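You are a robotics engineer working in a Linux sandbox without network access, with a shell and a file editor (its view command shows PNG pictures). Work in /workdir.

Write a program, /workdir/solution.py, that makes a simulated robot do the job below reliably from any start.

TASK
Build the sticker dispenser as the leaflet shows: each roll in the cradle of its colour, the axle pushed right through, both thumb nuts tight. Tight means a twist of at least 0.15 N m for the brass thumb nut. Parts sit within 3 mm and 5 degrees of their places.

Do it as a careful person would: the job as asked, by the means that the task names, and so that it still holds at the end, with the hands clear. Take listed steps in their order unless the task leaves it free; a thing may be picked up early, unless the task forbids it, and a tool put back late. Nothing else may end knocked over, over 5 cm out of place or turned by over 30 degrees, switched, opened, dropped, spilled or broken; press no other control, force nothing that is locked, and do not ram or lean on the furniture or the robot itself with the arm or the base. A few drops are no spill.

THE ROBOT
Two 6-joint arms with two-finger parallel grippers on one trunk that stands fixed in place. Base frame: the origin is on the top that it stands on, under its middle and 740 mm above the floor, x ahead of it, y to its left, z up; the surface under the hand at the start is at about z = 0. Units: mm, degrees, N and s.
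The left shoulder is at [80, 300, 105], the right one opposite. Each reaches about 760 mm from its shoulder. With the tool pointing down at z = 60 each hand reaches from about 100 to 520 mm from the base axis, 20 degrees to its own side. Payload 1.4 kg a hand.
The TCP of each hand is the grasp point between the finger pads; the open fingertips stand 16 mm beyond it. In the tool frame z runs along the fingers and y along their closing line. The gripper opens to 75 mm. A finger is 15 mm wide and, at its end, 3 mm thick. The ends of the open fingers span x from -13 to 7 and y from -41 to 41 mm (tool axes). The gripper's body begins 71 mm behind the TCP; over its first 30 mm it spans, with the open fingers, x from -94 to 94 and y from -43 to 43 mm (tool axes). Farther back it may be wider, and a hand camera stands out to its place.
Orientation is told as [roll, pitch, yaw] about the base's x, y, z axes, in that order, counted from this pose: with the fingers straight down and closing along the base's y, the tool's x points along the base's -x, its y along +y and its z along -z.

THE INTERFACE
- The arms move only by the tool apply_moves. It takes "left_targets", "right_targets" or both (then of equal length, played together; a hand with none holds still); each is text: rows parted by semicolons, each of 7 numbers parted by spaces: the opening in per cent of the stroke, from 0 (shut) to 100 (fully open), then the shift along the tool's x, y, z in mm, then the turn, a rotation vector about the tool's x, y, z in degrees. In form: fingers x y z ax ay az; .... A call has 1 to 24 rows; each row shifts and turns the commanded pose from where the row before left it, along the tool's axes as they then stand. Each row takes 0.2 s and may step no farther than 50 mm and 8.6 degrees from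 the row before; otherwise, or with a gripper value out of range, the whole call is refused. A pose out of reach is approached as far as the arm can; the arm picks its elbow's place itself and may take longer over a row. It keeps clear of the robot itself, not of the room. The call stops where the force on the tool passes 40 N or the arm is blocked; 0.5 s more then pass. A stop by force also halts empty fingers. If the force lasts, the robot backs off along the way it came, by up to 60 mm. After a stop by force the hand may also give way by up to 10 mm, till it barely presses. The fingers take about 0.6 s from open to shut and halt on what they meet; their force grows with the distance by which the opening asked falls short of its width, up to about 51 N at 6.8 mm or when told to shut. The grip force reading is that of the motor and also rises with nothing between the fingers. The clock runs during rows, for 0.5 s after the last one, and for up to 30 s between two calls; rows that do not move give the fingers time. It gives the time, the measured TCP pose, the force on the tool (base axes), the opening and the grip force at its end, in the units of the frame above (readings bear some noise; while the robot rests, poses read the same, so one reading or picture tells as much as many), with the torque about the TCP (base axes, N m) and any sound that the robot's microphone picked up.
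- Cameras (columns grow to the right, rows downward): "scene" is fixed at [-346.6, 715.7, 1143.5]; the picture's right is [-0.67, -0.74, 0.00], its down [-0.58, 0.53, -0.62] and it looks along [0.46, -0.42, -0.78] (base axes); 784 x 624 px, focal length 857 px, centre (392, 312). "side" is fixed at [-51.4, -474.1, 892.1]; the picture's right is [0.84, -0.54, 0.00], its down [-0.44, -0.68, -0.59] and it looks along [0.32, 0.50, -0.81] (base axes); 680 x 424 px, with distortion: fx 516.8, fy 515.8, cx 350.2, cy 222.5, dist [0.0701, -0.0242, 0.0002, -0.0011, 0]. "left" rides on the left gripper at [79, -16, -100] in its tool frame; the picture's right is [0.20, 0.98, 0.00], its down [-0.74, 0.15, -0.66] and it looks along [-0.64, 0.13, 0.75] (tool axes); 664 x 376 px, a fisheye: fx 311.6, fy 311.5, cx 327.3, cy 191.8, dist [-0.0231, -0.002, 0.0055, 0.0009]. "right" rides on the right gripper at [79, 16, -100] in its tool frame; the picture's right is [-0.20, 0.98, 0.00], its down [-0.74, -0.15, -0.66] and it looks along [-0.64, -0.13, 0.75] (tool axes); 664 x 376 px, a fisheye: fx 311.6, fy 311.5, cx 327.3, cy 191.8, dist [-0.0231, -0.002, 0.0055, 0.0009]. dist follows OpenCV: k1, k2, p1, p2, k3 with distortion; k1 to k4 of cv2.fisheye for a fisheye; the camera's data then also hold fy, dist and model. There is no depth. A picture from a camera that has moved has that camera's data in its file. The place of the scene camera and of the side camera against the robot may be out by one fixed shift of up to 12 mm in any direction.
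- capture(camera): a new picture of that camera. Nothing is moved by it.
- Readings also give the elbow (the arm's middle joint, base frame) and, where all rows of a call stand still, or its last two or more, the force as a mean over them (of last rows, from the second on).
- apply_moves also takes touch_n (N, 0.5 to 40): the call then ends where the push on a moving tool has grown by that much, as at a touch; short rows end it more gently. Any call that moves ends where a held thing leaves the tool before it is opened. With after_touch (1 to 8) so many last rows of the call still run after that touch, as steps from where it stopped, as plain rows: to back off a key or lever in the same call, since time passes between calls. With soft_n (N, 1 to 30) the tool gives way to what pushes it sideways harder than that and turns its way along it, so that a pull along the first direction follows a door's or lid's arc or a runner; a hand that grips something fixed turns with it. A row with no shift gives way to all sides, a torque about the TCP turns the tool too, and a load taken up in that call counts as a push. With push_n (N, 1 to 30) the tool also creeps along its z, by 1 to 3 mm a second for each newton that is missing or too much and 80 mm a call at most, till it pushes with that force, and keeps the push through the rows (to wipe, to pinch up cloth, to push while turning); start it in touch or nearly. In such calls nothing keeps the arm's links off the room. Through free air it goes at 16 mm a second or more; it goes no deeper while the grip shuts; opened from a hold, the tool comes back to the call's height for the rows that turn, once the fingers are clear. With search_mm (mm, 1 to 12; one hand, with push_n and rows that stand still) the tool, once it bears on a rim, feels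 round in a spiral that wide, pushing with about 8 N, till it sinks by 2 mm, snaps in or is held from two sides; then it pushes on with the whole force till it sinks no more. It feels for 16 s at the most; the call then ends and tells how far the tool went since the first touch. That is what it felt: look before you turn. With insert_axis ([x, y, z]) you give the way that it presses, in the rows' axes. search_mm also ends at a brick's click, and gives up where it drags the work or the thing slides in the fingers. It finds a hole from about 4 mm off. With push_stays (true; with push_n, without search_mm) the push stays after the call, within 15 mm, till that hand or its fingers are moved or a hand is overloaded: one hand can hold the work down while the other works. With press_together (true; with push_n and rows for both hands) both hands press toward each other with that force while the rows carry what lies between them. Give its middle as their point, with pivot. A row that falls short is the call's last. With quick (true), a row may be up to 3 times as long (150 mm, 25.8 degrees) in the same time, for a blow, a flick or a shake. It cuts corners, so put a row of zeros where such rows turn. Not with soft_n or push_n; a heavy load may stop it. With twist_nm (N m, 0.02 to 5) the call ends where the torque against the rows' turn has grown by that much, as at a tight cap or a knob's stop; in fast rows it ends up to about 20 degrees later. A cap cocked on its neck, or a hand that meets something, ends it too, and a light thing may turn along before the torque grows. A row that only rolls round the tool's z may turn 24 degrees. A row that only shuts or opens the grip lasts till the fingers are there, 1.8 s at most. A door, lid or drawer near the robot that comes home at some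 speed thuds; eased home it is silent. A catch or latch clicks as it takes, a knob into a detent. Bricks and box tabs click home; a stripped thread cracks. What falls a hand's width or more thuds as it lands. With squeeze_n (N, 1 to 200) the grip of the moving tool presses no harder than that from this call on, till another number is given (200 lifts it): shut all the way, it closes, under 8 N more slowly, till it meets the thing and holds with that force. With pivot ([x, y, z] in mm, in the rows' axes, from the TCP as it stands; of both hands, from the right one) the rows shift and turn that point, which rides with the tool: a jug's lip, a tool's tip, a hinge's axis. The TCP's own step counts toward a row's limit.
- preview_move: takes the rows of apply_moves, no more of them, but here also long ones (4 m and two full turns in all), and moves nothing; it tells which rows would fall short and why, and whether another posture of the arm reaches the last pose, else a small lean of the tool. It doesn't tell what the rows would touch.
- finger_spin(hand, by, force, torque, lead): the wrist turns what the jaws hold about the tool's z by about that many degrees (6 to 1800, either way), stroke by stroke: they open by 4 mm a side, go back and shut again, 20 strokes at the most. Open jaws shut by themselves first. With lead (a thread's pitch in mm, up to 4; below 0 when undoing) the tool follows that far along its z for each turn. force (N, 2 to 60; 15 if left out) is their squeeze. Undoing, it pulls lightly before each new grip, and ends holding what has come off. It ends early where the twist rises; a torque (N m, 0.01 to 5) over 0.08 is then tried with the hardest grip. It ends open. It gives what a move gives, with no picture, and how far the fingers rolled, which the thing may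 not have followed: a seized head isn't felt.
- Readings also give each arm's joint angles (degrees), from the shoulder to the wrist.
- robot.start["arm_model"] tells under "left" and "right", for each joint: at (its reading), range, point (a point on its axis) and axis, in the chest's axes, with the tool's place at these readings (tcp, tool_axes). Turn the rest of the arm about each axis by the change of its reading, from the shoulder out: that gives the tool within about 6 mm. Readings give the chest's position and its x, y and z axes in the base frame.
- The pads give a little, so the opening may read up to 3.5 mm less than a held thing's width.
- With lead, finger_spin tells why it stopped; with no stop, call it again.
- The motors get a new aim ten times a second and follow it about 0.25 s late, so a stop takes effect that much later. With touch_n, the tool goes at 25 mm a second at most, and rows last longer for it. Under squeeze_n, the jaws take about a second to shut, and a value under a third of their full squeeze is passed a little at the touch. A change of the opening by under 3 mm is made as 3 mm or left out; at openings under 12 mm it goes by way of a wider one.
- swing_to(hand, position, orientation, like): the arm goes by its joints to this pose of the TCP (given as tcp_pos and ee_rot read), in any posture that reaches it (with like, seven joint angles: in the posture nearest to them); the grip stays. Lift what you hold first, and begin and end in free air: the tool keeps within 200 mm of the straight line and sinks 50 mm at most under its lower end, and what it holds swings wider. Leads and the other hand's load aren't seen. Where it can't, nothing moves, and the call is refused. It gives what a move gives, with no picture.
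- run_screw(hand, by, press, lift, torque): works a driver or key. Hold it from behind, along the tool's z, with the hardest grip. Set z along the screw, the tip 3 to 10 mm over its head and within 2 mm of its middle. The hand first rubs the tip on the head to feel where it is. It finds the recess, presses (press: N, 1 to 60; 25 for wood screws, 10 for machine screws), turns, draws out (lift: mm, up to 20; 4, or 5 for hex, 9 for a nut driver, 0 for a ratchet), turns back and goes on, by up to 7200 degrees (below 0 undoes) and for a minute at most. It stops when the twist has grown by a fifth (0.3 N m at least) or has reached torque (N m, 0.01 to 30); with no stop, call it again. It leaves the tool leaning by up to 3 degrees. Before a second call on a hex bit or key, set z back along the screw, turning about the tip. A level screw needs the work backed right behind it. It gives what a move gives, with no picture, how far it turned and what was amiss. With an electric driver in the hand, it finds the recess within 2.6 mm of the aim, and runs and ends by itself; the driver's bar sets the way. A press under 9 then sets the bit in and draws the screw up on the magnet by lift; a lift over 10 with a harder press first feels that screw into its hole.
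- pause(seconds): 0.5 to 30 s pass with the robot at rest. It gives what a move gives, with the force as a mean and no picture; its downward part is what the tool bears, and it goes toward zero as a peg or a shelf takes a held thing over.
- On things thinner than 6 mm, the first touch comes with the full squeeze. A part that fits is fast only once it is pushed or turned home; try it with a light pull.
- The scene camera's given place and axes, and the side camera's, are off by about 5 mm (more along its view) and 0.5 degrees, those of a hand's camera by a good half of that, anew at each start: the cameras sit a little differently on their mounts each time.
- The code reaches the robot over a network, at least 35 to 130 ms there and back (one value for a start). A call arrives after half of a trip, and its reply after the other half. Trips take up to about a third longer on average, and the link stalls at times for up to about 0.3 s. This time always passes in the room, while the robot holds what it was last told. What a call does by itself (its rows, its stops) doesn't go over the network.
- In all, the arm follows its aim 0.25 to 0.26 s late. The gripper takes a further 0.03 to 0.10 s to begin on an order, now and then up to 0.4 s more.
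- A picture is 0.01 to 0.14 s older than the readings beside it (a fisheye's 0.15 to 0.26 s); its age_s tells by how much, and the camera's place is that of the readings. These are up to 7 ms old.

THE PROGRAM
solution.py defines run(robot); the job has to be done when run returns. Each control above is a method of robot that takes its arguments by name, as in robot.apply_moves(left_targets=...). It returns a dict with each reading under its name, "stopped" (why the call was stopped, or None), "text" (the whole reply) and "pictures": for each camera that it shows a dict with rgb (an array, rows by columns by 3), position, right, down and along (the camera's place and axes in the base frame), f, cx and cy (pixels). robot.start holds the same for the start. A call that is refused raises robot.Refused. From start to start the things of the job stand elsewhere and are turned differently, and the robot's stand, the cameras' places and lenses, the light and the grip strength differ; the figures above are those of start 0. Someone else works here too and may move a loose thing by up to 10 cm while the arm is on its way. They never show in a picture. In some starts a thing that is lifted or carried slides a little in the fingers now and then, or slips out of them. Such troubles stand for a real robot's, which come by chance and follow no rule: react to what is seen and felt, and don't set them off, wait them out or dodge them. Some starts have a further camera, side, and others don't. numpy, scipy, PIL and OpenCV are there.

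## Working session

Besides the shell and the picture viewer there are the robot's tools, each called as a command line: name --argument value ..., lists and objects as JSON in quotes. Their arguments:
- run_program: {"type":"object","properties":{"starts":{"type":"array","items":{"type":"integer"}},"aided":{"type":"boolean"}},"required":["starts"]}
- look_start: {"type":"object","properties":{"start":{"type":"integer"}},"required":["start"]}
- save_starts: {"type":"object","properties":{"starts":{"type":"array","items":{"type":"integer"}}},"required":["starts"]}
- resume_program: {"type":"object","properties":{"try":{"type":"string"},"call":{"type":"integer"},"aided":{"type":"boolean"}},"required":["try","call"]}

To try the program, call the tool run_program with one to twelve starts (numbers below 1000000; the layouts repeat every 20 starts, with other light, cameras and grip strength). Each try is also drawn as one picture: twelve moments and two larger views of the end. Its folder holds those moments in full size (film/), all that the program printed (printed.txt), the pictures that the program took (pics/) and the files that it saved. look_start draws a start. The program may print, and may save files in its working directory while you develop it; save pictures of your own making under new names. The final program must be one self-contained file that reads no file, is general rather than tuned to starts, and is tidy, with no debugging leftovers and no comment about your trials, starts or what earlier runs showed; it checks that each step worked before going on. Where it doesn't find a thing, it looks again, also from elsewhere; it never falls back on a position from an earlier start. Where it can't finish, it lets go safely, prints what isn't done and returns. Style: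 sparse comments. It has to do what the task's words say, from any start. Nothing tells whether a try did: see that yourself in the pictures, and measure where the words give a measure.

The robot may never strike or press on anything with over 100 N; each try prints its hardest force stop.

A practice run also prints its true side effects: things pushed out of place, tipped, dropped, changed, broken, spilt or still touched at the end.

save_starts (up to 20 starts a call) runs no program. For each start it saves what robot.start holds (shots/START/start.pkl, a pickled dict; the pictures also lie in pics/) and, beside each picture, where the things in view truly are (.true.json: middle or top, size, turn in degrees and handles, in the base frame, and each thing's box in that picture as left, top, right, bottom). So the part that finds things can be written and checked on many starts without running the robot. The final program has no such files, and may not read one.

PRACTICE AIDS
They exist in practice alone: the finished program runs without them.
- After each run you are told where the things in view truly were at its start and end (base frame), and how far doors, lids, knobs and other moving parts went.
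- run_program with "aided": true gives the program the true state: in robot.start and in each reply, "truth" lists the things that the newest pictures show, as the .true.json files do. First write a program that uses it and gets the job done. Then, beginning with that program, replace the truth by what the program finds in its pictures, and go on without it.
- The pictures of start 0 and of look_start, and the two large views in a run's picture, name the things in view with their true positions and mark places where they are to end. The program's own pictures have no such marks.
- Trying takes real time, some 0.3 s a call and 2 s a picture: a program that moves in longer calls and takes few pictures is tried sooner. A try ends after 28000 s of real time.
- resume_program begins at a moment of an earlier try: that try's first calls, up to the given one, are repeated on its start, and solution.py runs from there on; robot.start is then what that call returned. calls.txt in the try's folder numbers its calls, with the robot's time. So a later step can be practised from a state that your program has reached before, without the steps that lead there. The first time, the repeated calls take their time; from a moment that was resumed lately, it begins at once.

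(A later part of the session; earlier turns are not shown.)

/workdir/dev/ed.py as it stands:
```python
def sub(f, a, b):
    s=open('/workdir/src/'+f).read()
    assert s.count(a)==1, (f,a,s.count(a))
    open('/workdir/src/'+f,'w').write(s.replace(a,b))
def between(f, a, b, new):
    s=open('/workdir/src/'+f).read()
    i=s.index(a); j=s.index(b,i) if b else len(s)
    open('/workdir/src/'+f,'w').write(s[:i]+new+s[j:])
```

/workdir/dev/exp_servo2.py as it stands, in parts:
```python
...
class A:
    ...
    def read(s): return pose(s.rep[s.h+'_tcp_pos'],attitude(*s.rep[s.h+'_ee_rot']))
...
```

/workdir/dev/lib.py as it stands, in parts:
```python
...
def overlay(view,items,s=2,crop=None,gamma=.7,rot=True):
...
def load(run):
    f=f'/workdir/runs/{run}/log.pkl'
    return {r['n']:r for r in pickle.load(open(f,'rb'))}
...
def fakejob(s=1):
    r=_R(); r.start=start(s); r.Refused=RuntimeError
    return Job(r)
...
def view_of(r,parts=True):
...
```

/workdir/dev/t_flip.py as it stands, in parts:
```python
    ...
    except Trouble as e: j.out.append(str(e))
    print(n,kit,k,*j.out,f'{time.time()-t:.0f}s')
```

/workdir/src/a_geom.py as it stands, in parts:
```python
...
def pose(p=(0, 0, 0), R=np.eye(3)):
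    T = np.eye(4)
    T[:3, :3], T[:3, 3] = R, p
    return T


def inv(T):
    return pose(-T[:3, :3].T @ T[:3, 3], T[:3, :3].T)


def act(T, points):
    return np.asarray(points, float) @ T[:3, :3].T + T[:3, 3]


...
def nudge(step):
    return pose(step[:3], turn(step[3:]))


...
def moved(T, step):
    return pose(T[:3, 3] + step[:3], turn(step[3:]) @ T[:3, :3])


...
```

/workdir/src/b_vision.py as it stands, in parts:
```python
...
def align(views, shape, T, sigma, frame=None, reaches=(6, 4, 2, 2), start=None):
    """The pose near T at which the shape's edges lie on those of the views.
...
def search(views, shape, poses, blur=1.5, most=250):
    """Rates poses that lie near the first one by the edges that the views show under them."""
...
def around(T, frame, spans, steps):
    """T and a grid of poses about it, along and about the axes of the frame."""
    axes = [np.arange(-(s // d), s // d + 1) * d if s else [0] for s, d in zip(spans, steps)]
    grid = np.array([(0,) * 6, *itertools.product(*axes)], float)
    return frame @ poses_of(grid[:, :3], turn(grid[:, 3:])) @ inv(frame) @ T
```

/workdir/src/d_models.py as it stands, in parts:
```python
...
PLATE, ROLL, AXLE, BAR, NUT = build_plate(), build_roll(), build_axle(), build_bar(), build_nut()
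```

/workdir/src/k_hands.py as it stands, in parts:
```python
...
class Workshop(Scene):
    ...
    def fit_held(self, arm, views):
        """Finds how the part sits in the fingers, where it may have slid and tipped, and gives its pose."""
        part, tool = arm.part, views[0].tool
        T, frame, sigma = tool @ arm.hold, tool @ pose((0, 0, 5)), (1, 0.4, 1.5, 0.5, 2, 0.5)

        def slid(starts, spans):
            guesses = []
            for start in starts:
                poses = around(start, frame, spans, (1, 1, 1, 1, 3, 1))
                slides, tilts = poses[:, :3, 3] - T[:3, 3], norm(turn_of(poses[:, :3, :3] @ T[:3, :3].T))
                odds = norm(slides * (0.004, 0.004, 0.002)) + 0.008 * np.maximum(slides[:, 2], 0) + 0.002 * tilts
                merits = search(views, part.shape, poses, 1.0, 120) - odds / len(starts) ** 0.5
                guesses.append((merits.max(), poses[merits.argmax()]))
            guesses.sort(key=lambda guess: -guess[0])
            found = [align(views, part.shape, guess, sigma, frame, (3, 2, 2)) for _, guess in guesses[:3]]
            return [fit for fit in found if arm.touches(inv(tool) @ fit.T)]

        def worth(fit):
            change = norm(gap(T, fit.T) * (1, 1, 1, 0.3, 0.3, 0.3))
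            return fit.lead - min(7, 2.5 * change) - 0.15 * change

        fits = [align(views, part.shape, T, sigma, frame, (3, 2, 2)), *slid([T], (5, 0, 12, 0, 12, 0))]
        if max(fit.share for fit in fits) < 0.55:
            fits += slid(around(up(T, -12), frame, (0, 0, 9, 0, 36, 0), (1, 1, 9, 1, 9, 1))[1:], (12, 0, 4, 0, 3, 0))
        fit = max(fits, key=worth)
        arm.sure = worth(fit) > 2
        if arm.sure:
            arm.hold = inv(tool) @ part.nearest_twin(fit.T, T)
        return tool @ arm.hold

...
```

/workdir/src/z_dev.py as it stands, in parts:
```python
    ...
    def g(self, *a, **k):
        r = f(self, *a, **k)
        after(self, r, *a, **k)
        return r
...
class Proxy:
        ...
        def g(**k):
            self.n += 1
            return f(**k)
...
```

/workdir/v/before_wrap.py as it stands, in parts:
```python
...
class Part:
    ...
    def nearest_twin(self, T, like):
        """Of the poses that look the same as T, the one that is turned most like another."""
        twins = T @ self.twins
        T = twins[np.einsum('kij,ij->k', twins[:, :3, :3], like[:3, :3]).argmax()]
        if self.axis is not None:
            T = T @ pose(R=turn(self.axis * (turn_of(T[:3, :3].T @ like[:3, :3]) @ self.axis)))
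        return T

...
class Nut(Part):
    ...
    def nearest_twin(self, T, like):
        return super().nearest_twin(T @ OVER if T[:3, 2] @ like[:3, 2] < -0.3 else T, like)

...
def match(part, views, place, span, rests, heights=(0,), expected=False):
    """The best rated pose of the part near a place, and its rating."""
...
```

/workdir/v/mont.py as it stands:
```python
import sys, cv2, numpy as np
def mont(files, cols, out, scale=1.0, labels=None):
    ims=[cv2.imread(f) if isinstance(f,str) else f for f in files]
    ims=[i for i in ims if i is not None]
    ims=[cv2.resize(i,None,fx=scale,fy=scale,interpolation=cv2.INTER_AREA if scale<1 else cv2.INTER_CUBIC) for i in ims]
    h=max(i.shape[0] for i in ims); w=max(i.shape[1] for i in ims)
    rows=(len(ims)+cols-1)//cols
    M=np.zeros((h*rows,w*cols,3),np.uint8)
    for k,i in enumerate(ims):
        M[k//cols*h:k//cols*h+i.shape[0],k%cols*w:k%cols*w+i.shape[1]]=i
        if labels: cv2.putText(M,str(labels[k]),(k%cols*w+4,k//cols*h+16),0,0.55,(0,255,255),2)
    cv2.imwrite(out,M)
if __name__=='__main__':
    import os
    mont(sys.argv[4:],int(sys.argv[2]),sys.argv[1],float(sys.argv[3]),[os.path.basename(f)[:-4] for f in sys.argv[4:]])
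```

View /workdir/v/m.png

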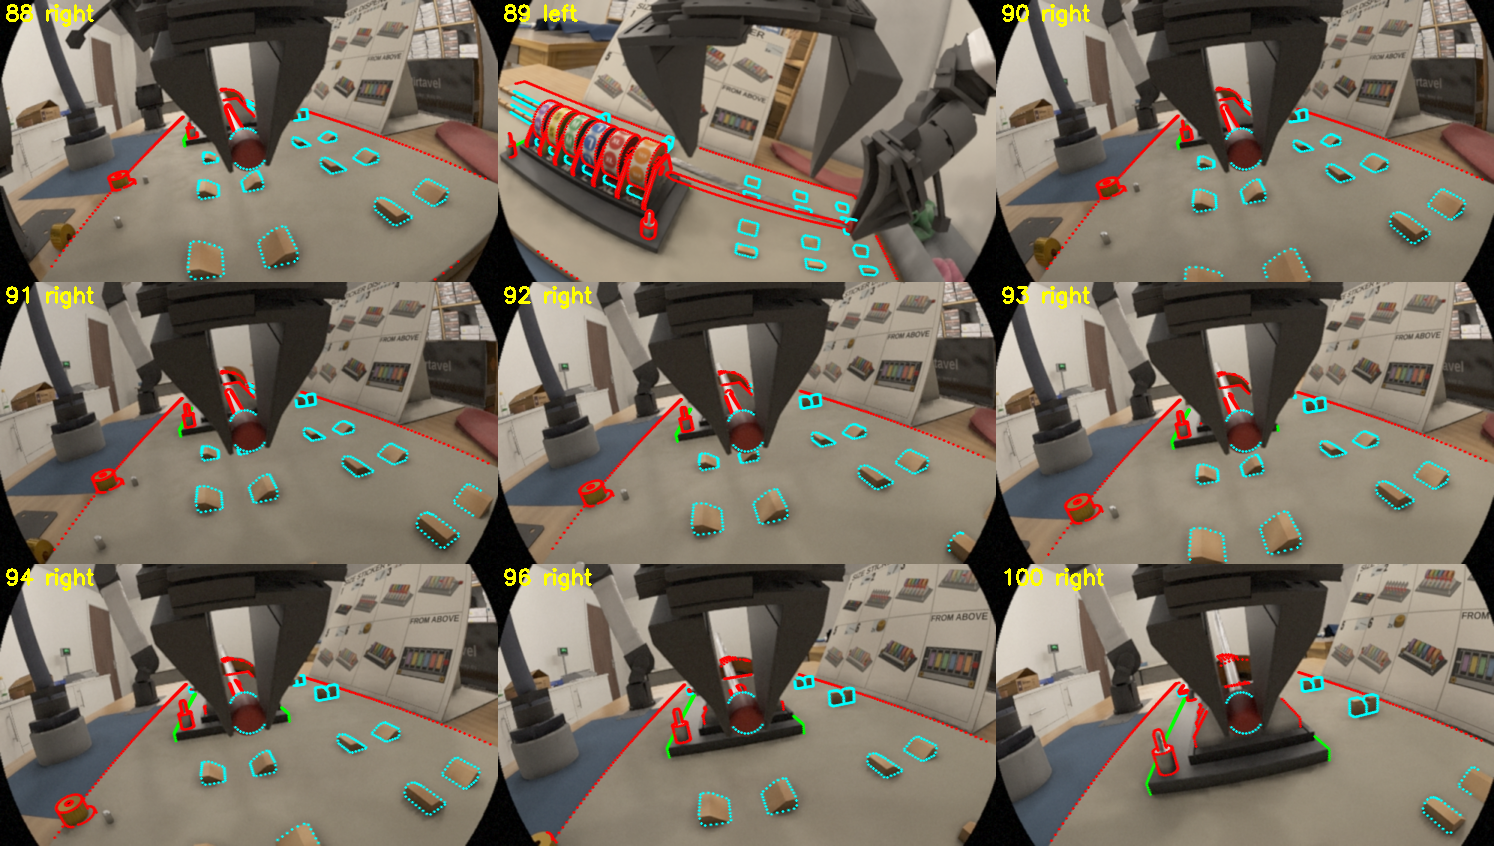

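```bash
cd /workdir; export OMP_NUM_THREADS=1; cat dev/show.py; cat dev/lib.py; python dev/show.py 034_start160 78,81,83,89 1.15 2
```

```text
# usage: show.py run n1,n2,.. [scale] [cols] [nomarks]
exec(open('/workdir/dev/lib.py').read())
L=load(sys.argv[1]); s=float(sys.argv[3]) if len(sys.argv)>3 else 1.2
cols=int(sys.argv[4]) if len(sys.argv)>4 else 2
mont([show(L[int(n)],s,marks=len(sys.argv)<6) for n in sys.argv[2].split(',')],cols,'/workdir/v/m.png',1)
import sys,os,glob,pickle,json,time
sys.path.insert(0,'/workdir/v')
from mont import mont
for f in sorted(glob.glob('/workdir/src/[a-y]_*.py')):
    exec(compile(open(f).read(),f,'exec'))
np.set_printoptions(precision=2,suppress=True,linewidth=170)
KIT=BASE.beside(BOARD,np.eye(4))
def rpy(r,p,y): return Rotation.from_euler('xyz',[r,p,y],degrees=True).as_matrix()@np.diag([-1.,1,-1])
def overlay(view,items,s=2,crop=None,gamma=.7,rot=True):
    im=(255*(np.clip(view.rgb,0,255)/255)**gamma).astype('u1')[...,::-1]
    x0,y0,x1,y1=crop or (0,0,im.shape[1],im.shape[0])
    x0=max(0,int(x0));y0=max(0,int(y0));x1=int(x1);y1=int(y1)
    im=cv2.resize(np.ascontiguousarray(im[y0:y1,x0:x1]),None,fx=s,fy=s,interpolation=cv2.INTER_CUBIC)
    cols=[(0,255,0),(255,255,0),(0,0,255),(255,0,255)]
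    for shape,T in items:
        idx,look=view.outline(shape,T)
        for (u,v),l in zip(view.pixels(act(T,shape.points[idx])),look):
            cv2.circle(im,(int(((u-x0+.5)*s-.5)*16),int(((v-y0+.5)*s-.5)*16)),12 if s<3 else 20,cols[l],-1,cv2.LINE_AA,4)
    return cv2.rotate(im,cv2.ROTATE_180) if rot and view.fisheye else im
def planeview(view,O,U,V,ur,vr,s,gamma=.6,step=10):
    us=np.arange(ur[0],ur[1],np.sign(ur[1]-ur[0])/s);vs=np.arange(vr[0],vr[1],np.sign(vr[1]-vr[0])/s)
    Pp=np.array(O,float)+us[None,:,None]*U+vs[:,None,None]*V
    uv=view.pixels(Pp).astype('f4')
    im=cv2.remap(view.rgb,uv,None,cv2.INTER_CUBIC)
    im=np.ascontiguousarray((255*(np.clip(im,0,255)/255)**gamma).astype('u1')[...,::-1])
    for u in range(-1000,1000,step):
        if min(ur)<u<max(ur):
            c=int(abs(u-ur[0])*s); cv2.putText(im,str(u),(c-10,12),0,.35,(0,255,255))
            for v in range(-1000,1000,step):
                if min(vr)<v<max(vr): cv2.circle(im,(c,int(abs(v-vr[0])*s)),1,(0,255,255),-1)
    for v in range(-1000,1000,step):
        if min(vr)<v<max(vr): cv2.putText(im,str(v),(0,int(abs(v-vr[0])*s)+4),0,.35,(0,255,255))
    return im
def tcp(r,h): return pose(r[h+'_tcp_pos'],rpy(*r[h+'_ee_rot']))
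def start(s): return pickle.load(open(f'/workdir/shots/{s}/start.pkl','rb'))
SHAPES=dict(Plate=PLATE,Roll=ROLL,Axle=AXLE,Bar=BAR,Nut=NUT)
def load(run):
    f=f'/workdir/runs/{run}/log.pkl'
    return {r['n']:r for r in pickle.load(open(f,'rb'))}
class _R: pass
def fakejob(s=1):
    r=_R(); r.start=start(s); r.Refused=RuntimeError
    return Job(r)
_J={}
def view_of(r,parts=True):
    if not _J: _J['j']=fakejob()
    j=_J['j']; arm=j.arms[r['side']=='right']
    v=View({**r['lens'],'rgb':cv2.imdecode(r['rgb'],1)})
    v.T=r['T']; v.tool=r['tool']; v.balance=r['balance']; v.located=True; v.n=r['n']
    v.board=r.get("board",np.eye(4)); v.blockers=[(BASE,np.eye(4),-0.2),(BOARD,v.board,-0.2),(ROOM,v.board,0.)]+[(s,T,1.2) for s,T in arm.solids(v.tool,r['width'])]
    v.blockers+=[(s,T,3.) for s,T in j.other(arm).solids(*r['partner'])]
    v.items={n:(copy.copy(SHAPES[k]),T) for n,k,T in r['items']}
    if parts: v.blockers+=[(s,T,0.7) for s,T in v.items.values()]
    return v
def show(r,s=2,crop=None,kit=True,marks=True):
    v=view_of(r)
    items=[(BASE.beside(BOARD,v.board),np.eye(4))] if kit else []
    fits={n:(v.items[n][0] if n in v.items else SHAPES[k],T) for n,k,T in r['fits']}
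    items+=list({**v.items,**fits}.values())
    im=overlay(v,items if marks else [],s,crop)
    cv2.putText(im,f"{r['n']} {r['side']}",(5,20),0,.7,(0,255,255),2)
    return im

def truth(s):
    out={}
    for f in glob.glob(f'/workdir/shots/{s}/**/*.true.json',recursive=True):
        d=json.load(open(f))
        for t in (d if isinstance(d,list) else d.get('things',d)):
            out[(t['name'],tuple(np.round(t['centre'])))]=t
    return list(out.values())
def kit_of(s):
    a=[t for t in truth(s) if 'axle' in t['name']][0]['centre']
    return np.array([round(a[0]-130),round(a[1]),0.])
```

View /workdir/v/m.png

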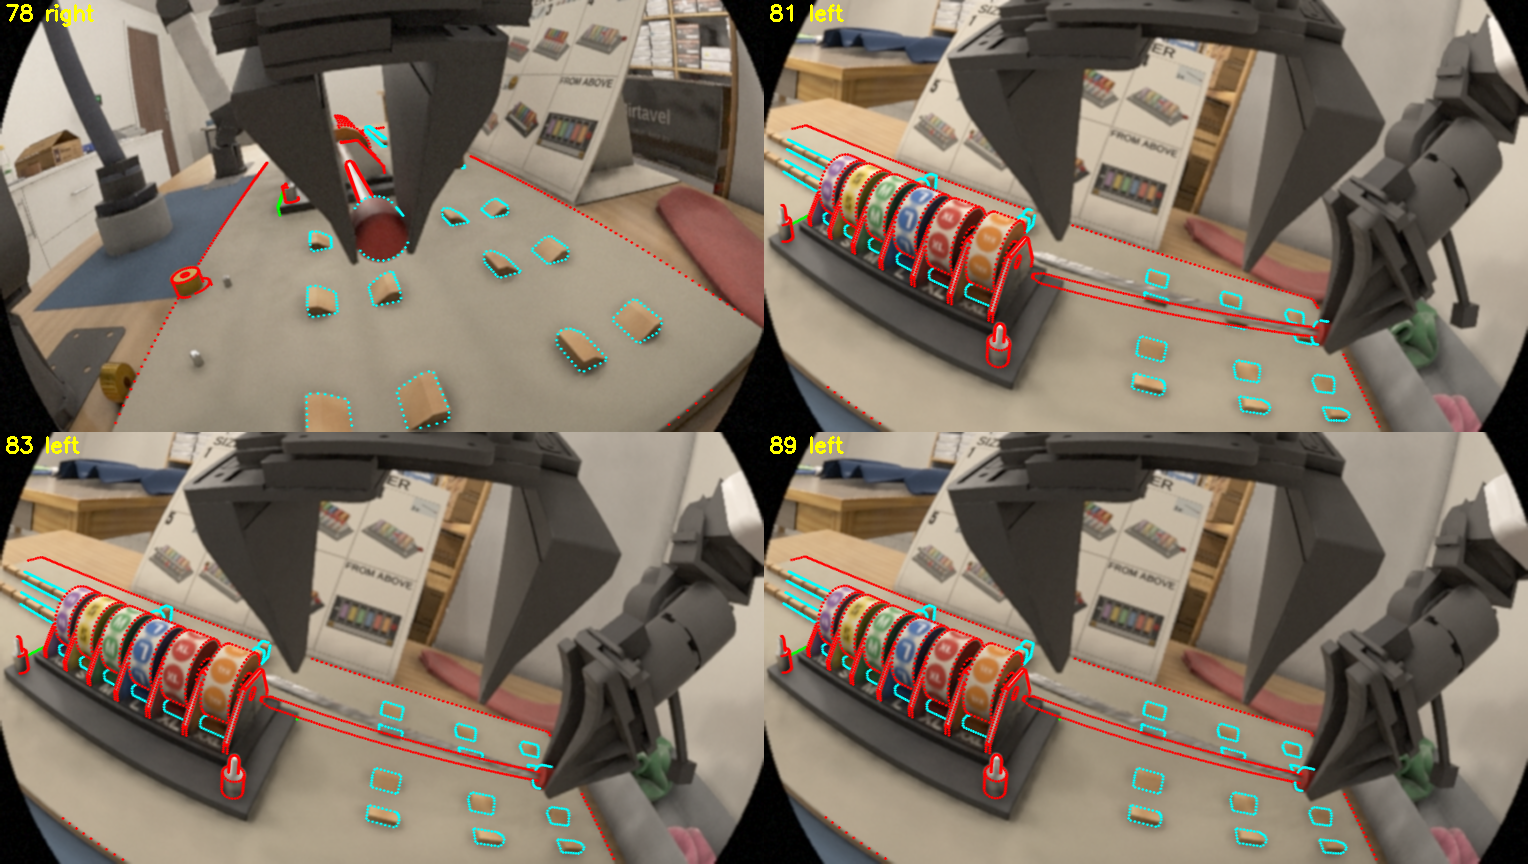

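```bash
cd /workdir; cat dev/axstat.py; for r in runs/03[234]_start*; do echo -n "$(basename $r | sed 's/_start/-/') "; grep "held axle" $r/printed.txt | awk '{printf "%s%s%s ", $3, ($4=="v2"?"w":""), ($5=="sure"?"":"?")}'; echo; done | cut -c1-150; ls dev
```

```text
import re,glob,sys
for f in sorted(glob.glob('/workdir/runs/*/printed.txt')):
    run=f.split('/')[-2]
    if int(run[:3])<int(sys.argv[1]): continue
    t=open(f).read()
    if 'PLAN axle' not in t: continue
    t=t[t.index('PLAN axle'):]; t=t[:t.find('REVIEW')]
    out=[]
    for l in t.split('\n'):
        if l.startswith('PLAN'): out.append('|'+' '.join(l.split()[2:6:2])+('F' if 'final' in l else 'V'))
        if l.startswith('  watch'): out.append('W' if 'True' in l else 'n')
        if l.startswith('Trying'): out.append('!')
        m=re.match(r'    line err \[(.*?)\]',l)
        if m and float(m[1].split()[1])<-4.5: out.append('.')
    print(run,int(run.split('start')[1])%20,''.join(out)[:200])
032-101 0.57/89 0.61/244w 0.62/241w 0.66/256w 0.71/19 1.00/17 1.00/17 0.20/2? 0.09/1? 0.04/0? 
032-102 0.75/68 0.57/198w 0.71/246w 0.69/240w 0.72/251w 0.59/28 0.80/10 0.69/8 0.27/3? 0.15/1? 0.13/1? 
032-103 0.77/166 0.64/299w 0.65/301w 0.62/290w 0.35/8? 1.00/11 1.00/11 0.63/7? 0.44/5? 0.49/5? 0.43/7? 0.52/5? 0.47/5? 0.30/3? 0.30/3? 0.21/2? 0.11/2?
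032-106 0.79/69 0.77/268w 0.70/246w 0.70/243w 0.70/31 0.08/1? 0.08/1? 
032-107 0.82/74 0.82/287w 0.72/253w 0.76/267w 0.78/71 0.85/299w 0.74/259w 0.58/27 0.04/1? 0.05/1? 0.39/4? 0.34/3? 0.33/3? 
032-109 0.87/77 0.66/224w 0.67/225w 0.72/243w 0.80/270w 0.67/31 0.14/2? 0.13/2? 0.00/0? 0.00/0? 0.00/0? 0.03/0? 0.00/0? 0.00/0? 
032-110 0.86/77 0.43/147w? 0.40/142w? 0.37/133w? 0.84/75 0.78/273w 0.57/194w 0.65/223w 0.75/34 0.88/15 0.89/15 
032-111 0.80/70 0.34/115w? 0.48/168w 0.48/166w 0.50/173w 0.84/74 0.77/268w 0.67/218w 0.70/230w 0.61/28 0.59/6? 0.60/7? 
032-114 
032-115 0.67/74 0.76/259w 0.75/261w 0.74/259w 0.78/17 1.00/12 1.00/11 0.03/0? 0.00/0? 0.00/0? 0.01/0? 0.01/0? 0.00/0? 
032-116 0.71/66 0.58/199w 0.72/250w 0.73/256w 0.78/272w 0.34/7? 0.00/0? 0.00/0? 0.27/3? 0.22/3? 0.18/2? 
032-117 0.85/76 0.74/260w 0.71/249w 0.74/259w 0.71/34 0.08/1? 0.08/1? 0.10/1? 0.00/0? 0.67/3? 
033-118 0.68/60 0.73/247w 0.67/227w 0.68/230w 0.45/15? 0.00/0? 0.00/0? 
033-119 0.71/116 0.76/321w 0.72/306w 0.72/305w 0.42/10? 0.42/5? 0.42/5? 
033-120 0.92/201 0.68/316w 0.70/313w 0.74/329w 0.73/325w 0.69/17 0.60/15 0.63/16 0.09/1? 0.10/1? 0.06/1? 
033-123 0.86/68 0.78/255w 0.77/251w 0.79/259w 0.63/23 0.61/17 0.59/16 0.10/1? 0.05/1? 0.00/0? 
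033-124 0.87/76 0.66/218w 0.83/280w 0.78/262w 0.72/27 0.82/23 0.82/23 
033-125 0.65/116 0.51/226w 0.52/229w 0.49/216w 0.62/249w 0.63/262w 0.16/4? 0.11/2? 0.08/1? 0.05/1? 0.06/1? 0.07/1? 
033-128 0.36/37? 0.69/242w 0.73/252w 0.83/22 1.00/16 1.00/16 
033-132 0.85/80 0.82/279w 0.80/282w 0.82/290w 0.83/20 1.00/14 1.00/14 
033-133 0.87/91 0.81/273w 0.80/274w 0.84/287w 0.60/22 0.57/14 0.56/12 0.27/2? 0.24/2? 0.08/1? 
033-134 0.68/62 0.71/243w 0.77/272w 0.74/261w 0.68/31 0.12/2? 0.11/1? 
033-136 0.80/74 0.67/231w 0.69/239w 0.74/258w 0.24/4? 0.10/1? 0.08/1? 0.52/6? 0.60/8? 0.41/6? 
033-137 0.82/73 0.54/185w 0.61/211w 0.67/233w 0.67/234w 0.66/29 0.05/1? 0.04/1? 
034-121 0.54/72 0.62/247w 0.61/244w 0.63/253w 0.67/268w 0.55/20 0.62/16 0.62/16 0.20/3? 0.16/2? 0.16/2? 
034-122 0.85/74 0.65/226w 0.68/234w 0.67/234w 0.75/35 0.65/12 0.64/12 0.10/1? 0.04/0? 0.05/0? 
034-126 0.82/71 0.76/261w 0.74/245w 0.72/237w 0.81/34 0.80/8 0.76/8 
034-127 0.82/74 0.77/269w 0.66/230w 0.64/225w 0.72/33 0.04/1? 0.00/0? 0.07/1? 0.07/0? 0.07/0? 0.10/1? 0.02/0? 0.02/0? 
034-129 0.83/72 0.69/238w 0.74/258w 0.77/268w 0.82/36 0.83/13 0.84/12 0.05/0? 0.00/0? 0.00/0? 0.02/0? 0.00/0? 0.00/0? 
034-130 0.69/66 0.34/119w? 0.51/189w 0.54/200w 0.57/211w 0.22/12? 0.33/8? 0.30/7? 0.18/2? 0.04/0? 0.00/0? 0.33/4? 0.19/2? 0.00/0? 0.16/2? 0.03/0? 0.04
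034-131 0.72/67 0.40/142w? 0.53/189w 0.72/257w 0.72/254w 0.72/253w 0.74/35 0.73/12 0.69/12 
034-135 0.56/88 0.70/286w 0.65/274w 0.68/288w 0.68/287w 0.64/15 1.00/13 1.00/12 
034-148 0.79/117 0.81/315w 0.75/291w 0.84/319w 0.78/293w 0.83/20 0.95/15 1.00/14 0.22/7? 0.06/1? 0.07/1? 0.69/9? 0.67/7? 0.65/7? 0.77/9 0.73/8 0.59/7?
034-154 0.82/76 0.47/155w 0.55/192w 0.56/197w 0.86/79 0.74/237w 0.82/289w 0.83/291w 0.81/284w 0.83/288w 0.71/30 0.44/6? 0.44/6? 0.02/0? 0.02/0? 0.02/0
034-160 0.71/155 0.52/236w 0.47/216w 0.49/228w 0.51/237w 0.50/231w 0.00/0? 0.03/1? 0.03/1? 
034-163 0.53/64 0.71/259w 0.70/260w 0.77/18 1.00/14 1.00/14 0.00/0? 0.00/0? 0.00/0? 0.31/3? 0.15/2? 0.17/2? 
an_servo.py
axhold.py
axstat.py
ba.py
ba_fing.py
ba_kit.py
ba_kit2.py
ba_kit3.py
base0.py
calls.py
cols.py
dry.py
e1.py
e2.py
e3.py
e4.py
e5.py
ed.py
exp_sag.py
exp_servo.py
exp_servo2.py
fing.pkl
fitlag.py
fk1.pkl
fkerr.py
fkerr2.py
fric.py
fric2.py
kin0.py
kit1.pkl
kit2.pkl
kit3.pkl
lib.py
nutcrops.py
nutcrops2.py
nuthist.py
nutseat.py
reach.py
replay.py
resume.py
rolls.py
show.py
t1.py
t10.py
t11.py
t12.py
t2.py
t3.py
t4.py
t5.py
t6.py
t7.py
t8.py
t9.py
t_arms.py
t_ax.py
t_axplan.py
t_bar.py
t_cal.py
t_cal2.py
t_flip.py
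t_foot.py
t_g.py
t_gap.py
t_gauge.py
t_heel.py
t_held.py
t_held2.py
t_held3.py
t_n0.py
t_n1.py
t_n2.py
t_slip.py
t_slip2.py
t_slip3.py
t_slip4.py
t_steel.py
z_dev_plain.py
```

```bash
cd /workdir; cat dev/t_held3.py; echo ------; cat dev/axhold.py
```

```text
exec(open('/workdir/dev/lib.py').read())
D=sum((pickle.load(open(f,'rb')) for f in sorted(glob.glob('/workdir/v/held_*.pkl'))),[])
print(len(D))
j=fakejob()
def ev(c): 
    T,s,n=c; return n-0.35*n/max(s,1e-3)
for d in D:
    p=[p for p in j.parts if p.name==d['name']][0]
    def g(T): return gap(inv(d['tool'])@d['T'],inv(d['tool'])@p.nearest_twin(T,d['T']))
    stay=d['c'][0]; best=max(d['c'][1:],key=ev)
    old=g(d['old'])
    if norm(old[:3])>2.5 or norm(g(best[0])[:3]-g(stay[0])[:3])>2.5 and ev(best)>ev(stay):
        print(d['run'][9:],d['n'],d['name'][:8],d['nv'],'old',old[[0,2,4]].round(0),f'stay {stay[1]:.2f}/{stay[2]:.0f} e{ev(stay):.0f}',g(stay[0])[[0,2,4]].round(0),f'best {best[1]:.2f}/{best[2]:.0f} e{ev(best):.0f}',g(best[0])[[0,2,4]].round(0), 'z%.0f'%(d['T'][2,3]-p.goal[2,3]))
------
import re,glob,sys
for f in sorted(glob.glob('/workdir/runs/*/printed.txt')):
    run=f.split('/')[-2]
    if int(run[:3])<int(sys.argv[1]): continue
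    t=open(f).read()
    if 'PLAN axle' not in t: continue
    t=t[t.index('PLAN axle'):]
    side=t.split()[2]
    h=re.findall(r'held axle (\S+) v(\d) (\S+) at \[(.*?)\] hold \[(.*?)\] chg \[(.*?)\]',t)[:5]
    print(run,side,*[f"v{v}:{float(c.split()[2]):+.1f}/{float(ho.split()[1]):+.1f}" for s,v,su,at,ho,c in h], h[0][4] if h else '')
```

```bash
cd /workdir; cat > dev/t_axfit0.py <<'E'
exec(open('/workdir/dev/lib.py').read())
import re
out=[]
for d in sorted(glob.glob('/workdir/runs/0[23]*_start*')):
    run=os.path.basename(d)
    if int(run[:3])<28 or not os.path.exists(d+'/log.pkl'): continue
    t=open(d+'/printed.txt').read()
    if 'held axle' not in t: continue
    L=load(run); pics=[]; chain_=[]; 
    for l in t.split('\n'):
        m=re.match(r'\[\d+\] pic (\d+)',l)
        if m and (not pics or pics[-1]!=int(m[1])): pics.append(int(m[1]))
        if l.startswith('PLAN') and chain_: out.append((run,chain_)); chain_=[]
        m=re.match(r'  held (axle|peel bar) (\S+)/(\S+) v(\d) (\S+) at \[(.*?)\] hold \[(.*?)\] chg \[(.*?)\]',l)
        if m:
            recs=[L[n] for n in pics[-int(m[4]):]]
            T=[f[2] for f in recs[0]['fits'] if f[0]==m[1]][0]
            chain_.append(dict(name=m[1],recs=recs,T=T,chg=np.array(m[8].split(),float),share=float(m[2]),count=float(m[3]),at=np.array(m[6].split(),float)))
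    if chain_: out.append((run,chain_))
out=[(r,c) for r,c in out if c[0]['name']!='axle' or c[0]['at'][1]<-150 or abs(c[0]['at'][0])>50]
pickle.dump(out,open('/workdir/v/axchains.pkl','wb')); print(len(out), sum(c[0]['name']=='axle' for r,c in out))
E
export OMP_NUM_THREADS=1; python dev/t_axfit0.py; ls -la v/axchains.pkl
```

```text
119 61
-rw-r--r-- 1 agent agent 484417325 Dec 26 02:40 v/axchains.pkl
```

```bash
cd /workdir; cp src/k_hands.py v/k_hands_034.py; python - <<'E'
exec(open('dev/ed.py').read())
sub('k_hands.py','''        def slid(starts, spans):
            guesses = []
            for start in starts:
                poses = around(start, frame, spans, (1, 1, 1, 1, 3, 1))
''','''        def slid(starts, spans, tilt_step=3.0):
            guesses = []
            for start in starts:
                poses = around(start, frame, spans, (1, 1, 1, 1, tilt_step, 1))
''')
sub('k_hands.py','''        if max(fit.share for fit in fits) < 0.55:
''','''        if isinstance(part, (Axle, Bar)):
            fits += slid(around(T, frame, (0, 0, 0, 0, 12, 0), (1, 1, 1, 1, 3, 1))[1:], (3, 0, 4, 0, 1.5, 0), 0.5)
        if max(fit.share for fit in fits) < 0.55:
''')
E
cat > dev/t_axfit.py <<'E'
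exec(open('/workdir/dev/lib.py').read())
C=pickle.load(open('/workdir/v/axchains.pkl','rb'))
name=sys.argv[1]; k,n=int(sys.argv[2]),int(sys.argv[3]); only=sys.argv[4:] 
j=fakejob()
for run,ch in [c for c in C if c[1][0]['name'].endswith(name)][k::n]:
    if only and not any(o in run for o in only): continue
    p=[p for p in j.parts if p.name==ch[0]['name']][0]
    arm=j.arms[ch[0]['recs'][0]['side']=='right']; arm.part=p
    h=inv(ch[0]['recs'][0]['tool'])@ch[0]['T']; c=ch[0]['chg']
    arm.hold=moved(h,-np.array([c[0],0,c[1],0,c[2],0])); s=''; t=time.time()
    for e in ch[:3]:
        if name=='axle' and -150<e['at'][1] and abs(e['at'][0])<50: break
        views=[view_of(r) for r in e['recs']]
        for v in views: v.blockers=[b if b[0] is not v.items.get(p.name,(None,))[0] else (p.shape,v.tool@arm.hold if v is views[0] else views[0].tool@arm.hold,1.0) for b in v.blockers]
        arm.width=e['recs'][0]['width']
        T=j.fit_held(arm,views); f=align(views,p.shape,T,(.05,)*6,None,(2,))
        far=p.tip if name=='axle' else 114*Y
        d=(act(T,far)-act(p.nearest_twin(e['T'],T),far))
        s+=f" | v{len(views)} {e['share']:.2f}>{f.share:.2f}{'' if arm.sure else '?'} "+(f"D{d[0]:.0f},{d[2]:.0f}" if np.hypot(d[0],d[2])>1.2 else '')
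    print(run.replace('_start','-'),s,f'{time.time()-t:.0f}s',flush=True)
E
export OMP_NUM_THREADS=1; (timeout 560 python dev/t_axfit.py axle 0 2 > v/o0.txt 2>&1 &  timeout 560 python dev/t_axfit.py axle 1 2 > v/o1.txt 2>&1; wait); sort v/o0.txt v/o1.txt
```

```text
029-100  | v1 0.86>0.86 D1,-2 | v2 0.85>0.86  | v2 0.83>0.82  1s
029-66  | v1 0.80>0.84 D1,3 | v2 0.74>0.73  | v2 0.62>0.63  1s
029-68  | v1 0.60>0.64 D-1,4 | v1 0.60>0.63 D-1,3 | v1 0.53>0.56 D-1,3 1s
029-68  | v1 0.65>0.74 D-0,-4 | v2 0.53>0.71 D-0,2 | v2 0.70>0.69  1s
029-68  | v1 0.68>0.68 D1,-2 | v1 0.70>0.70 D1,-1 | v1 0.65>0.62 D1,-1 1s
029-72  | v1 0.83>0.82 D-3,3 | v2 0.46>0.60 D3,-5 | v2 0.47>0.57 D4,-5 1s
029-76  | v1 0.80>0.81 D0,3 | v2 0.77>0.79  | v2 0.80>0.81  1s
029-77  | v1 0.80>0.85 D-0,-3 | v2 0.64>0.66  | v2 0.63>0.64  1s
029-78  | v1 0.78>0.85 D0,-2 | v2 0.50>0.69 D-1,-4 | v2 0.48>0.66 D-1,-4 1s
029-79  | v1 0.78>0.79 D1,-2 | v2 0.67>0.84 D-1,3 | v2 0.66>0.85 D-1,2 1s
029-83  | v1 0.61>0.62  | v2 0.61>0.60  | v2 0.69>0.71  2s
029-84  | v1 0.74>0.79 D-3,2 | v2 0.43>0.57 D4,-5 | v2 0.40>0.56 D4,-5 1s
029-85  | v1 0.73>0.74 D-1,1 | v2 0.50>0.59 D-2,3 | v2 0.52>0.59 D-2,3 1s
029-95  | v1 0.76>0.77 D1,-2 | v2 0.74>0.76  | v2 0.72>0.72  1s
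030-104  | v1 0.24>0.24?  | v2 0.61>0.61  | v2 0.63>0.63  2s
030-105  | v1 0.89>0.89  | v2 0.58>0.56 D0,-2 | v2 0.62>0.61  1s
030-108  | v1 0.86>0.85  | v2 0.66>0.71 D-1,6 | v2 0.67>0.77 D-1,5 1s
030-112  | v1 0.56>0.57  | v2 0.73>0.74  | v2 0.71>0.71  1s
030-113  | v1 0.57>0.85 D3,-9 | v2 0.59>0.62 D2,-1 | v2 0.70>0.71  1s
030-81  | v1 0.85>0.86 D0,-1 | v2 0.66>0.84 D-1,3 | v2 0.80>0.79  1s
030-82  | v1 0.86>0.87  | v2 0.72>0.77  | v2 0.79>0.77  1s
030-87  | v1 0.85>0.88 D-0,-3 | v2 0.68>0.69  | v2 0.73>0.74  1s
030-89  | v1 0.78>0.82 D0,-2 | v2 0.77>0.80  | v2 0.72>0.72  1s
030-90  | v1 0.81>0.81 D-0,-2 | v2 0.79>0.78  | v2 0.82>0.82  1s
030-91  | v1 0.68>0.69  | v2 0.76>0.76  | v2 0.73>0.72  1s
030-94  | v1 0.75>0.79 D-0,-3 | v2 0.79>0.78  | v2 0.78>0.78  1s
032-101  | v1 0.57>0.77 D-0,-41 | v2 0.61>0.68 D-1,2 | v2 0.62>0.67 D-1,2 1s
032-102  | v1 0.75>0.74 D-1,-5 | v2 0.57>0.75 D-0,-2 | v2 0.71>0.72  1s
032-103  | v1 0.77>0.86 D1,-3 | v2 0.64>0.72 D-1,6 | v2 0.65>0.70 D-1,6 1s
032-106  | v1 0.79>0.88 D0,-2 | v2 0.77>0.77  | v2 0.70>0.69  1s
032-107  | v1 0.82>0.83 D1,3 | v2 0.82>0.82  | v2 0.72>0.72  1s
032-109  | v1 0.87>0.88 D1,4 | v2 0.66>0.85 D1,3 | v2 0.67>0.82 D1,3 1s
032-110  | v1 0.86>0.85  | v2 0.43>0.64 D-1,-8 | v2 0.40>0.63 D-1,-8 1s
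032-111  | v1 0.80>0.80  | v2 0.34>0.72 D-4,-19 | v2 0.48>0.65 D-2,-9 1s
032-115  | v1 0.67>0.65  | v2 0.76>0.77  | v2 0.75>0.73  1s
032-116  | v1 0.71>0.78 D1,-1 | v2 0.58>0.75 D0,-3 | v2 0.72>0.72  1s
032-117  | v1 0.85>0.86 D-1,-4 | v2 0.74>0.78 D-1,1 | v2 0.71>0.70  1s
033-118  | v1 0.68>0.67  | v2 0.73>0.73  | v2 0.67>0.67  1s
033-119  | v1 0.71>0.71  | v2 0.76>0.79  | v2 0.72>0.72  1s
033-120  | v1 0.92>0.92  | v2 0.68>0.77 D-1,5 | v2 0.70>0.77 D-1,3 1s
033-123  | v1 0.86>0.86 D1,-2 | v2 0.78>0.80  | v2 0.77>0.77  1s
033-124  | v1 0.87>0.87 D1,-3 | v2 0.66>0.78  | v2 0.83>0.85  1s
033-125  | v1 0.65>0.75 D1,-4 | v2 0.51>0.55 D1,12 | v2 0.52>0.58 D3,10 2s
033-128  | v1 0.36>0.36?  | v2 0.69>0.69  | v2 0.73>0.73  2s
033-132  | v1 0.85>0.89  | v2 0.82>0.82  | v2 0.80>0.80  1s
033-133  | v1 0.87>0.86 D1,-1 | v2 0.81>0.81  | v2 0.80>0.80  1s
033-134  | v1 0.68>0.72 D1,2 | v2 0.71>0.72  | v2 0.77>0.77  1s
033-136  | v1 0.80>0.80 D0,3 | v2 0.67>0.68  | v2 0.69>0.69  1s
033-137  | v1 0.82>0.84 D-1,-4 | v2 0.54>0.72 D-1,-3 | v2 0.61>0.65  1s
034-121  | v1 0.54>0.57 D-1,3 | v2 0.62>0.69 D-3,2 | v2 0.61>0.69 D-5,3 2s
034-122  | v1 0.85>0.86 D-1,-5 | v2 0.65>0.66  | v2 0.68>0.70  1s
034-126  | v1 0.82>0.86 D0,-2 | v2 0.76>0.76  | v2 0.74>0.74  1s
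034-127  | v1 0.82>0.85 D-0,-3 | v2 0.77>0.78  | v2 0.66>0.65  1s
034-129  | v1 0.83>0.84 D-1,-5 | v2 0.69>0.69  | v2 0.74>0.74  1s
034-130  | v1 0.69>0.83 D2,8 | v2 0.34>0.66 D-1,-6 | v2 0.51>0.70 D-2,2 1s
034-131  | v1 0.72>0.77 D1,7 | v2 0.40>0.70 D-2,-7 | v2 0.53>0.68 D-2,-9 1s
034-135  | v1 0.56>0.58  | v2 0.70>0.72  | v2 0.65>0.65  1s
034-148  | v1 0.79>0.80 D1,-3 | v2 0.81>0.78  | v2 0.75>0.75  1s
034-154  | v1 0.82>0.82  | v2 0.47>0.76 D-1,-7 | v2 0.55>0.84 D-2,-7 1s
034-160  | v1 0.71>0.79 D1,-3 | v2 0.52>0.53 D-1,4 | v2 0.47>0.51 D-1,6 3s
034-163  | v1 0.53>0.53  | v2 0.71>0.70  | v2 0.70>0.70  2s
```

```bash
cd /workdir; cat > dev/t_160.py <<'E'
exec(open('/workdir/dev/lib.py').read())
L=load('034_start160')
ims=[]
for a,b in ((80,81),(88,89)):
    vs=[view_of(L[a]),view_of(L[b])]
    for v in vs: v.blockers=[x for x in v.blockers if x[0] is not v.items.get('axle',(None,))[0]]
    T=[f[2] for f in L[a]['fits'] if f[0]=='axle'][0]; frame=vs[0].tool@pose((0,0,5))
    res=[]
    for tilt in np.arange(-10,10.1,1):
        S=frame@nudge(np.array([0,0,0,0,tilt,0]))@inv(frame)@T
        poses=around(S,frame,(4,0,4,1,0.5,1),(1,1,1,.5,.5,.5))
        m=search(vs,AXLE,poses,1.0,120); G=poses[m.argmax()]
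        f=align(vs,AXLE,G,(1,.4,1.5,.5,2,.5),frame,(3,2,2))
        fs=[align([v],AXLE,f.T,(.05,)*6,None,(2,)) for v in vs]
        res.append((f.lead,f.T))
        print(a,tilt,f'{m.max():.3f} {f.share:.2f}/{f.count:.0f}',[f'{g.share:.2f}/{g.count:.0f}' for g in fs],'tip',act(f.T,123*Y).round(1),'knob',act(f.T,-112*Y).round(1))
    B=max(res,key=lambda r:r[0])[1]
    if a==88:
        ims+=[overlay(vs[0],[(AXLE,B)],5,(270,130,400,290)),overlay(vs[0],[],5,(270,130,400,290)),overlay(vs[1],[(AXLE,B)],3,(160,30,460,190)),overlay(vs[1],[],3,(160,30,460,190))]
mont(ims,2,'/workdir/v/m.png',1)
E
export OMP_NUM_THREADS=1; python dev/t_160.py | tail -21
```

```text
88 -10.0 0.304 0.33/144 ['0.33/63', '0.33/81'] tip [  -6.8 -112.3   88.9] knob [  -0.6 -344.3   52.4]
88 -9.0 0.337 0.35/153 ['0.35/65', '0.35/89'] tip [  -6.6 -109.7   86.8] knob [  -0.6 -342.2   53.2]
88 -8.0 0.387 0.48/205 ['0.45/75', '0.51/131'] tip [  -8.4 -109.6   82.8] knob [  -0.7 -342.7   54.1]
88 -7.0 0.424 0.60/258 ['0.47/79', '0.70/181'] tip [  -7.1 -106.2   79.1] knob [  -0.9 -339.9   55.2]
88 -6.0 0.450 0.63/267 ['0.46/78', '0.74/190'] tip [  -7.  -108.    78.8] knob [  -1.  -341.7   55.3]
88 -5.0 0.448 0.61/261 ['0.47/79', '0.70/180'] tip [  -7.1 -105.6   79.1] knob [  -0.9 -339.3   55.3]
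88 -4.0 0.416 0.66/290 ['0.53/101', '0.73/187'] tip [  -5.2 -108.1   77.6] knob [  -0.7 -342.    55.2]
88 -3.0 0.404 0.55/252 ['0.65/135', '0.45/114'] tip [  -3.8 -108.3   70.3] knob [  -0.6 -342.9   56. ]
88 -2.0 0.395 0.50/234 ['0.71/151', '0.33/84'] tip [  -2.8 -107.7   65.4] knob [  -0.7 -342.5   55.8]
88 -1.0 0.388 0.49/225 ['0.68/148', '0.33/79'] tip [  -2.  -110.7   62.1] knob [  -0.7 -345.6   56.3]
88 0.0 0.372 0.50/234 ['0.70/153', '0.34/84'] tip [  -1.9 -109.4   61.4] knob [  -0.7 -344.3   56.4]
88 1.0 0.365 0.51/234 ['0.82/168', '0.26/65'] tip [  -0.1 -108.8   53. ] knob [  -0.6 -343.8   57.1]
88 2.0 0.361 0.50/227 ['0.79/162', '0.26/64'] tip [  -0.1 -108.9   52.8] knob [  -0.6 -343.9   57.1]
88 3.0 0.350 0.48/217 ['0.77/153', '0.26/65'] tip [   0.1 -108.4   51.8] knob [  -0.7 -343.3   58.1]
88 4.0 0.323 0.36/160 ['0.58/108', '0.18/46'] tip [   2.7 -107.8   39.8] knob [  -0.6 -342.1   56.8]
88 5.0 0.316 0.35/155 ['0.63/119', '0.15/38'] tip [   3.3 -106.2   37.2] knob [  -0.7 -340.3   56.9]
88 6.0 0.309 0.37/164 ['0.68/123', '0.16/41'] tip [   4.  -107.7   33.5] knob [  -0.7 -341.5   57. ]
88 7.0 0.294 0.38/160 ['0.75/127', '0.13/32'] tip [   4.6 -107.1   30.5] knob [  -0.8 -340.5   56.9]
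88 8.0 0.285 0.36/148 ['0.72/114', '0.13/33'] tip [   4.8 -106.6   29.6] knob [  -0.7 -339.9   57.7]
88 9.0 0.256 0.31/121 ['0.69/101', '0.08/22'] tip [   4.6 -108.2   29.9] knob [  -0.6 -341.3   59.5]
88 10.0 0.245 0.23/80 ['0.45/53', '0.12/29'] tip [  -0.7 -109.1   18.8] knob [  -0.7 -340.8   57.6]
```

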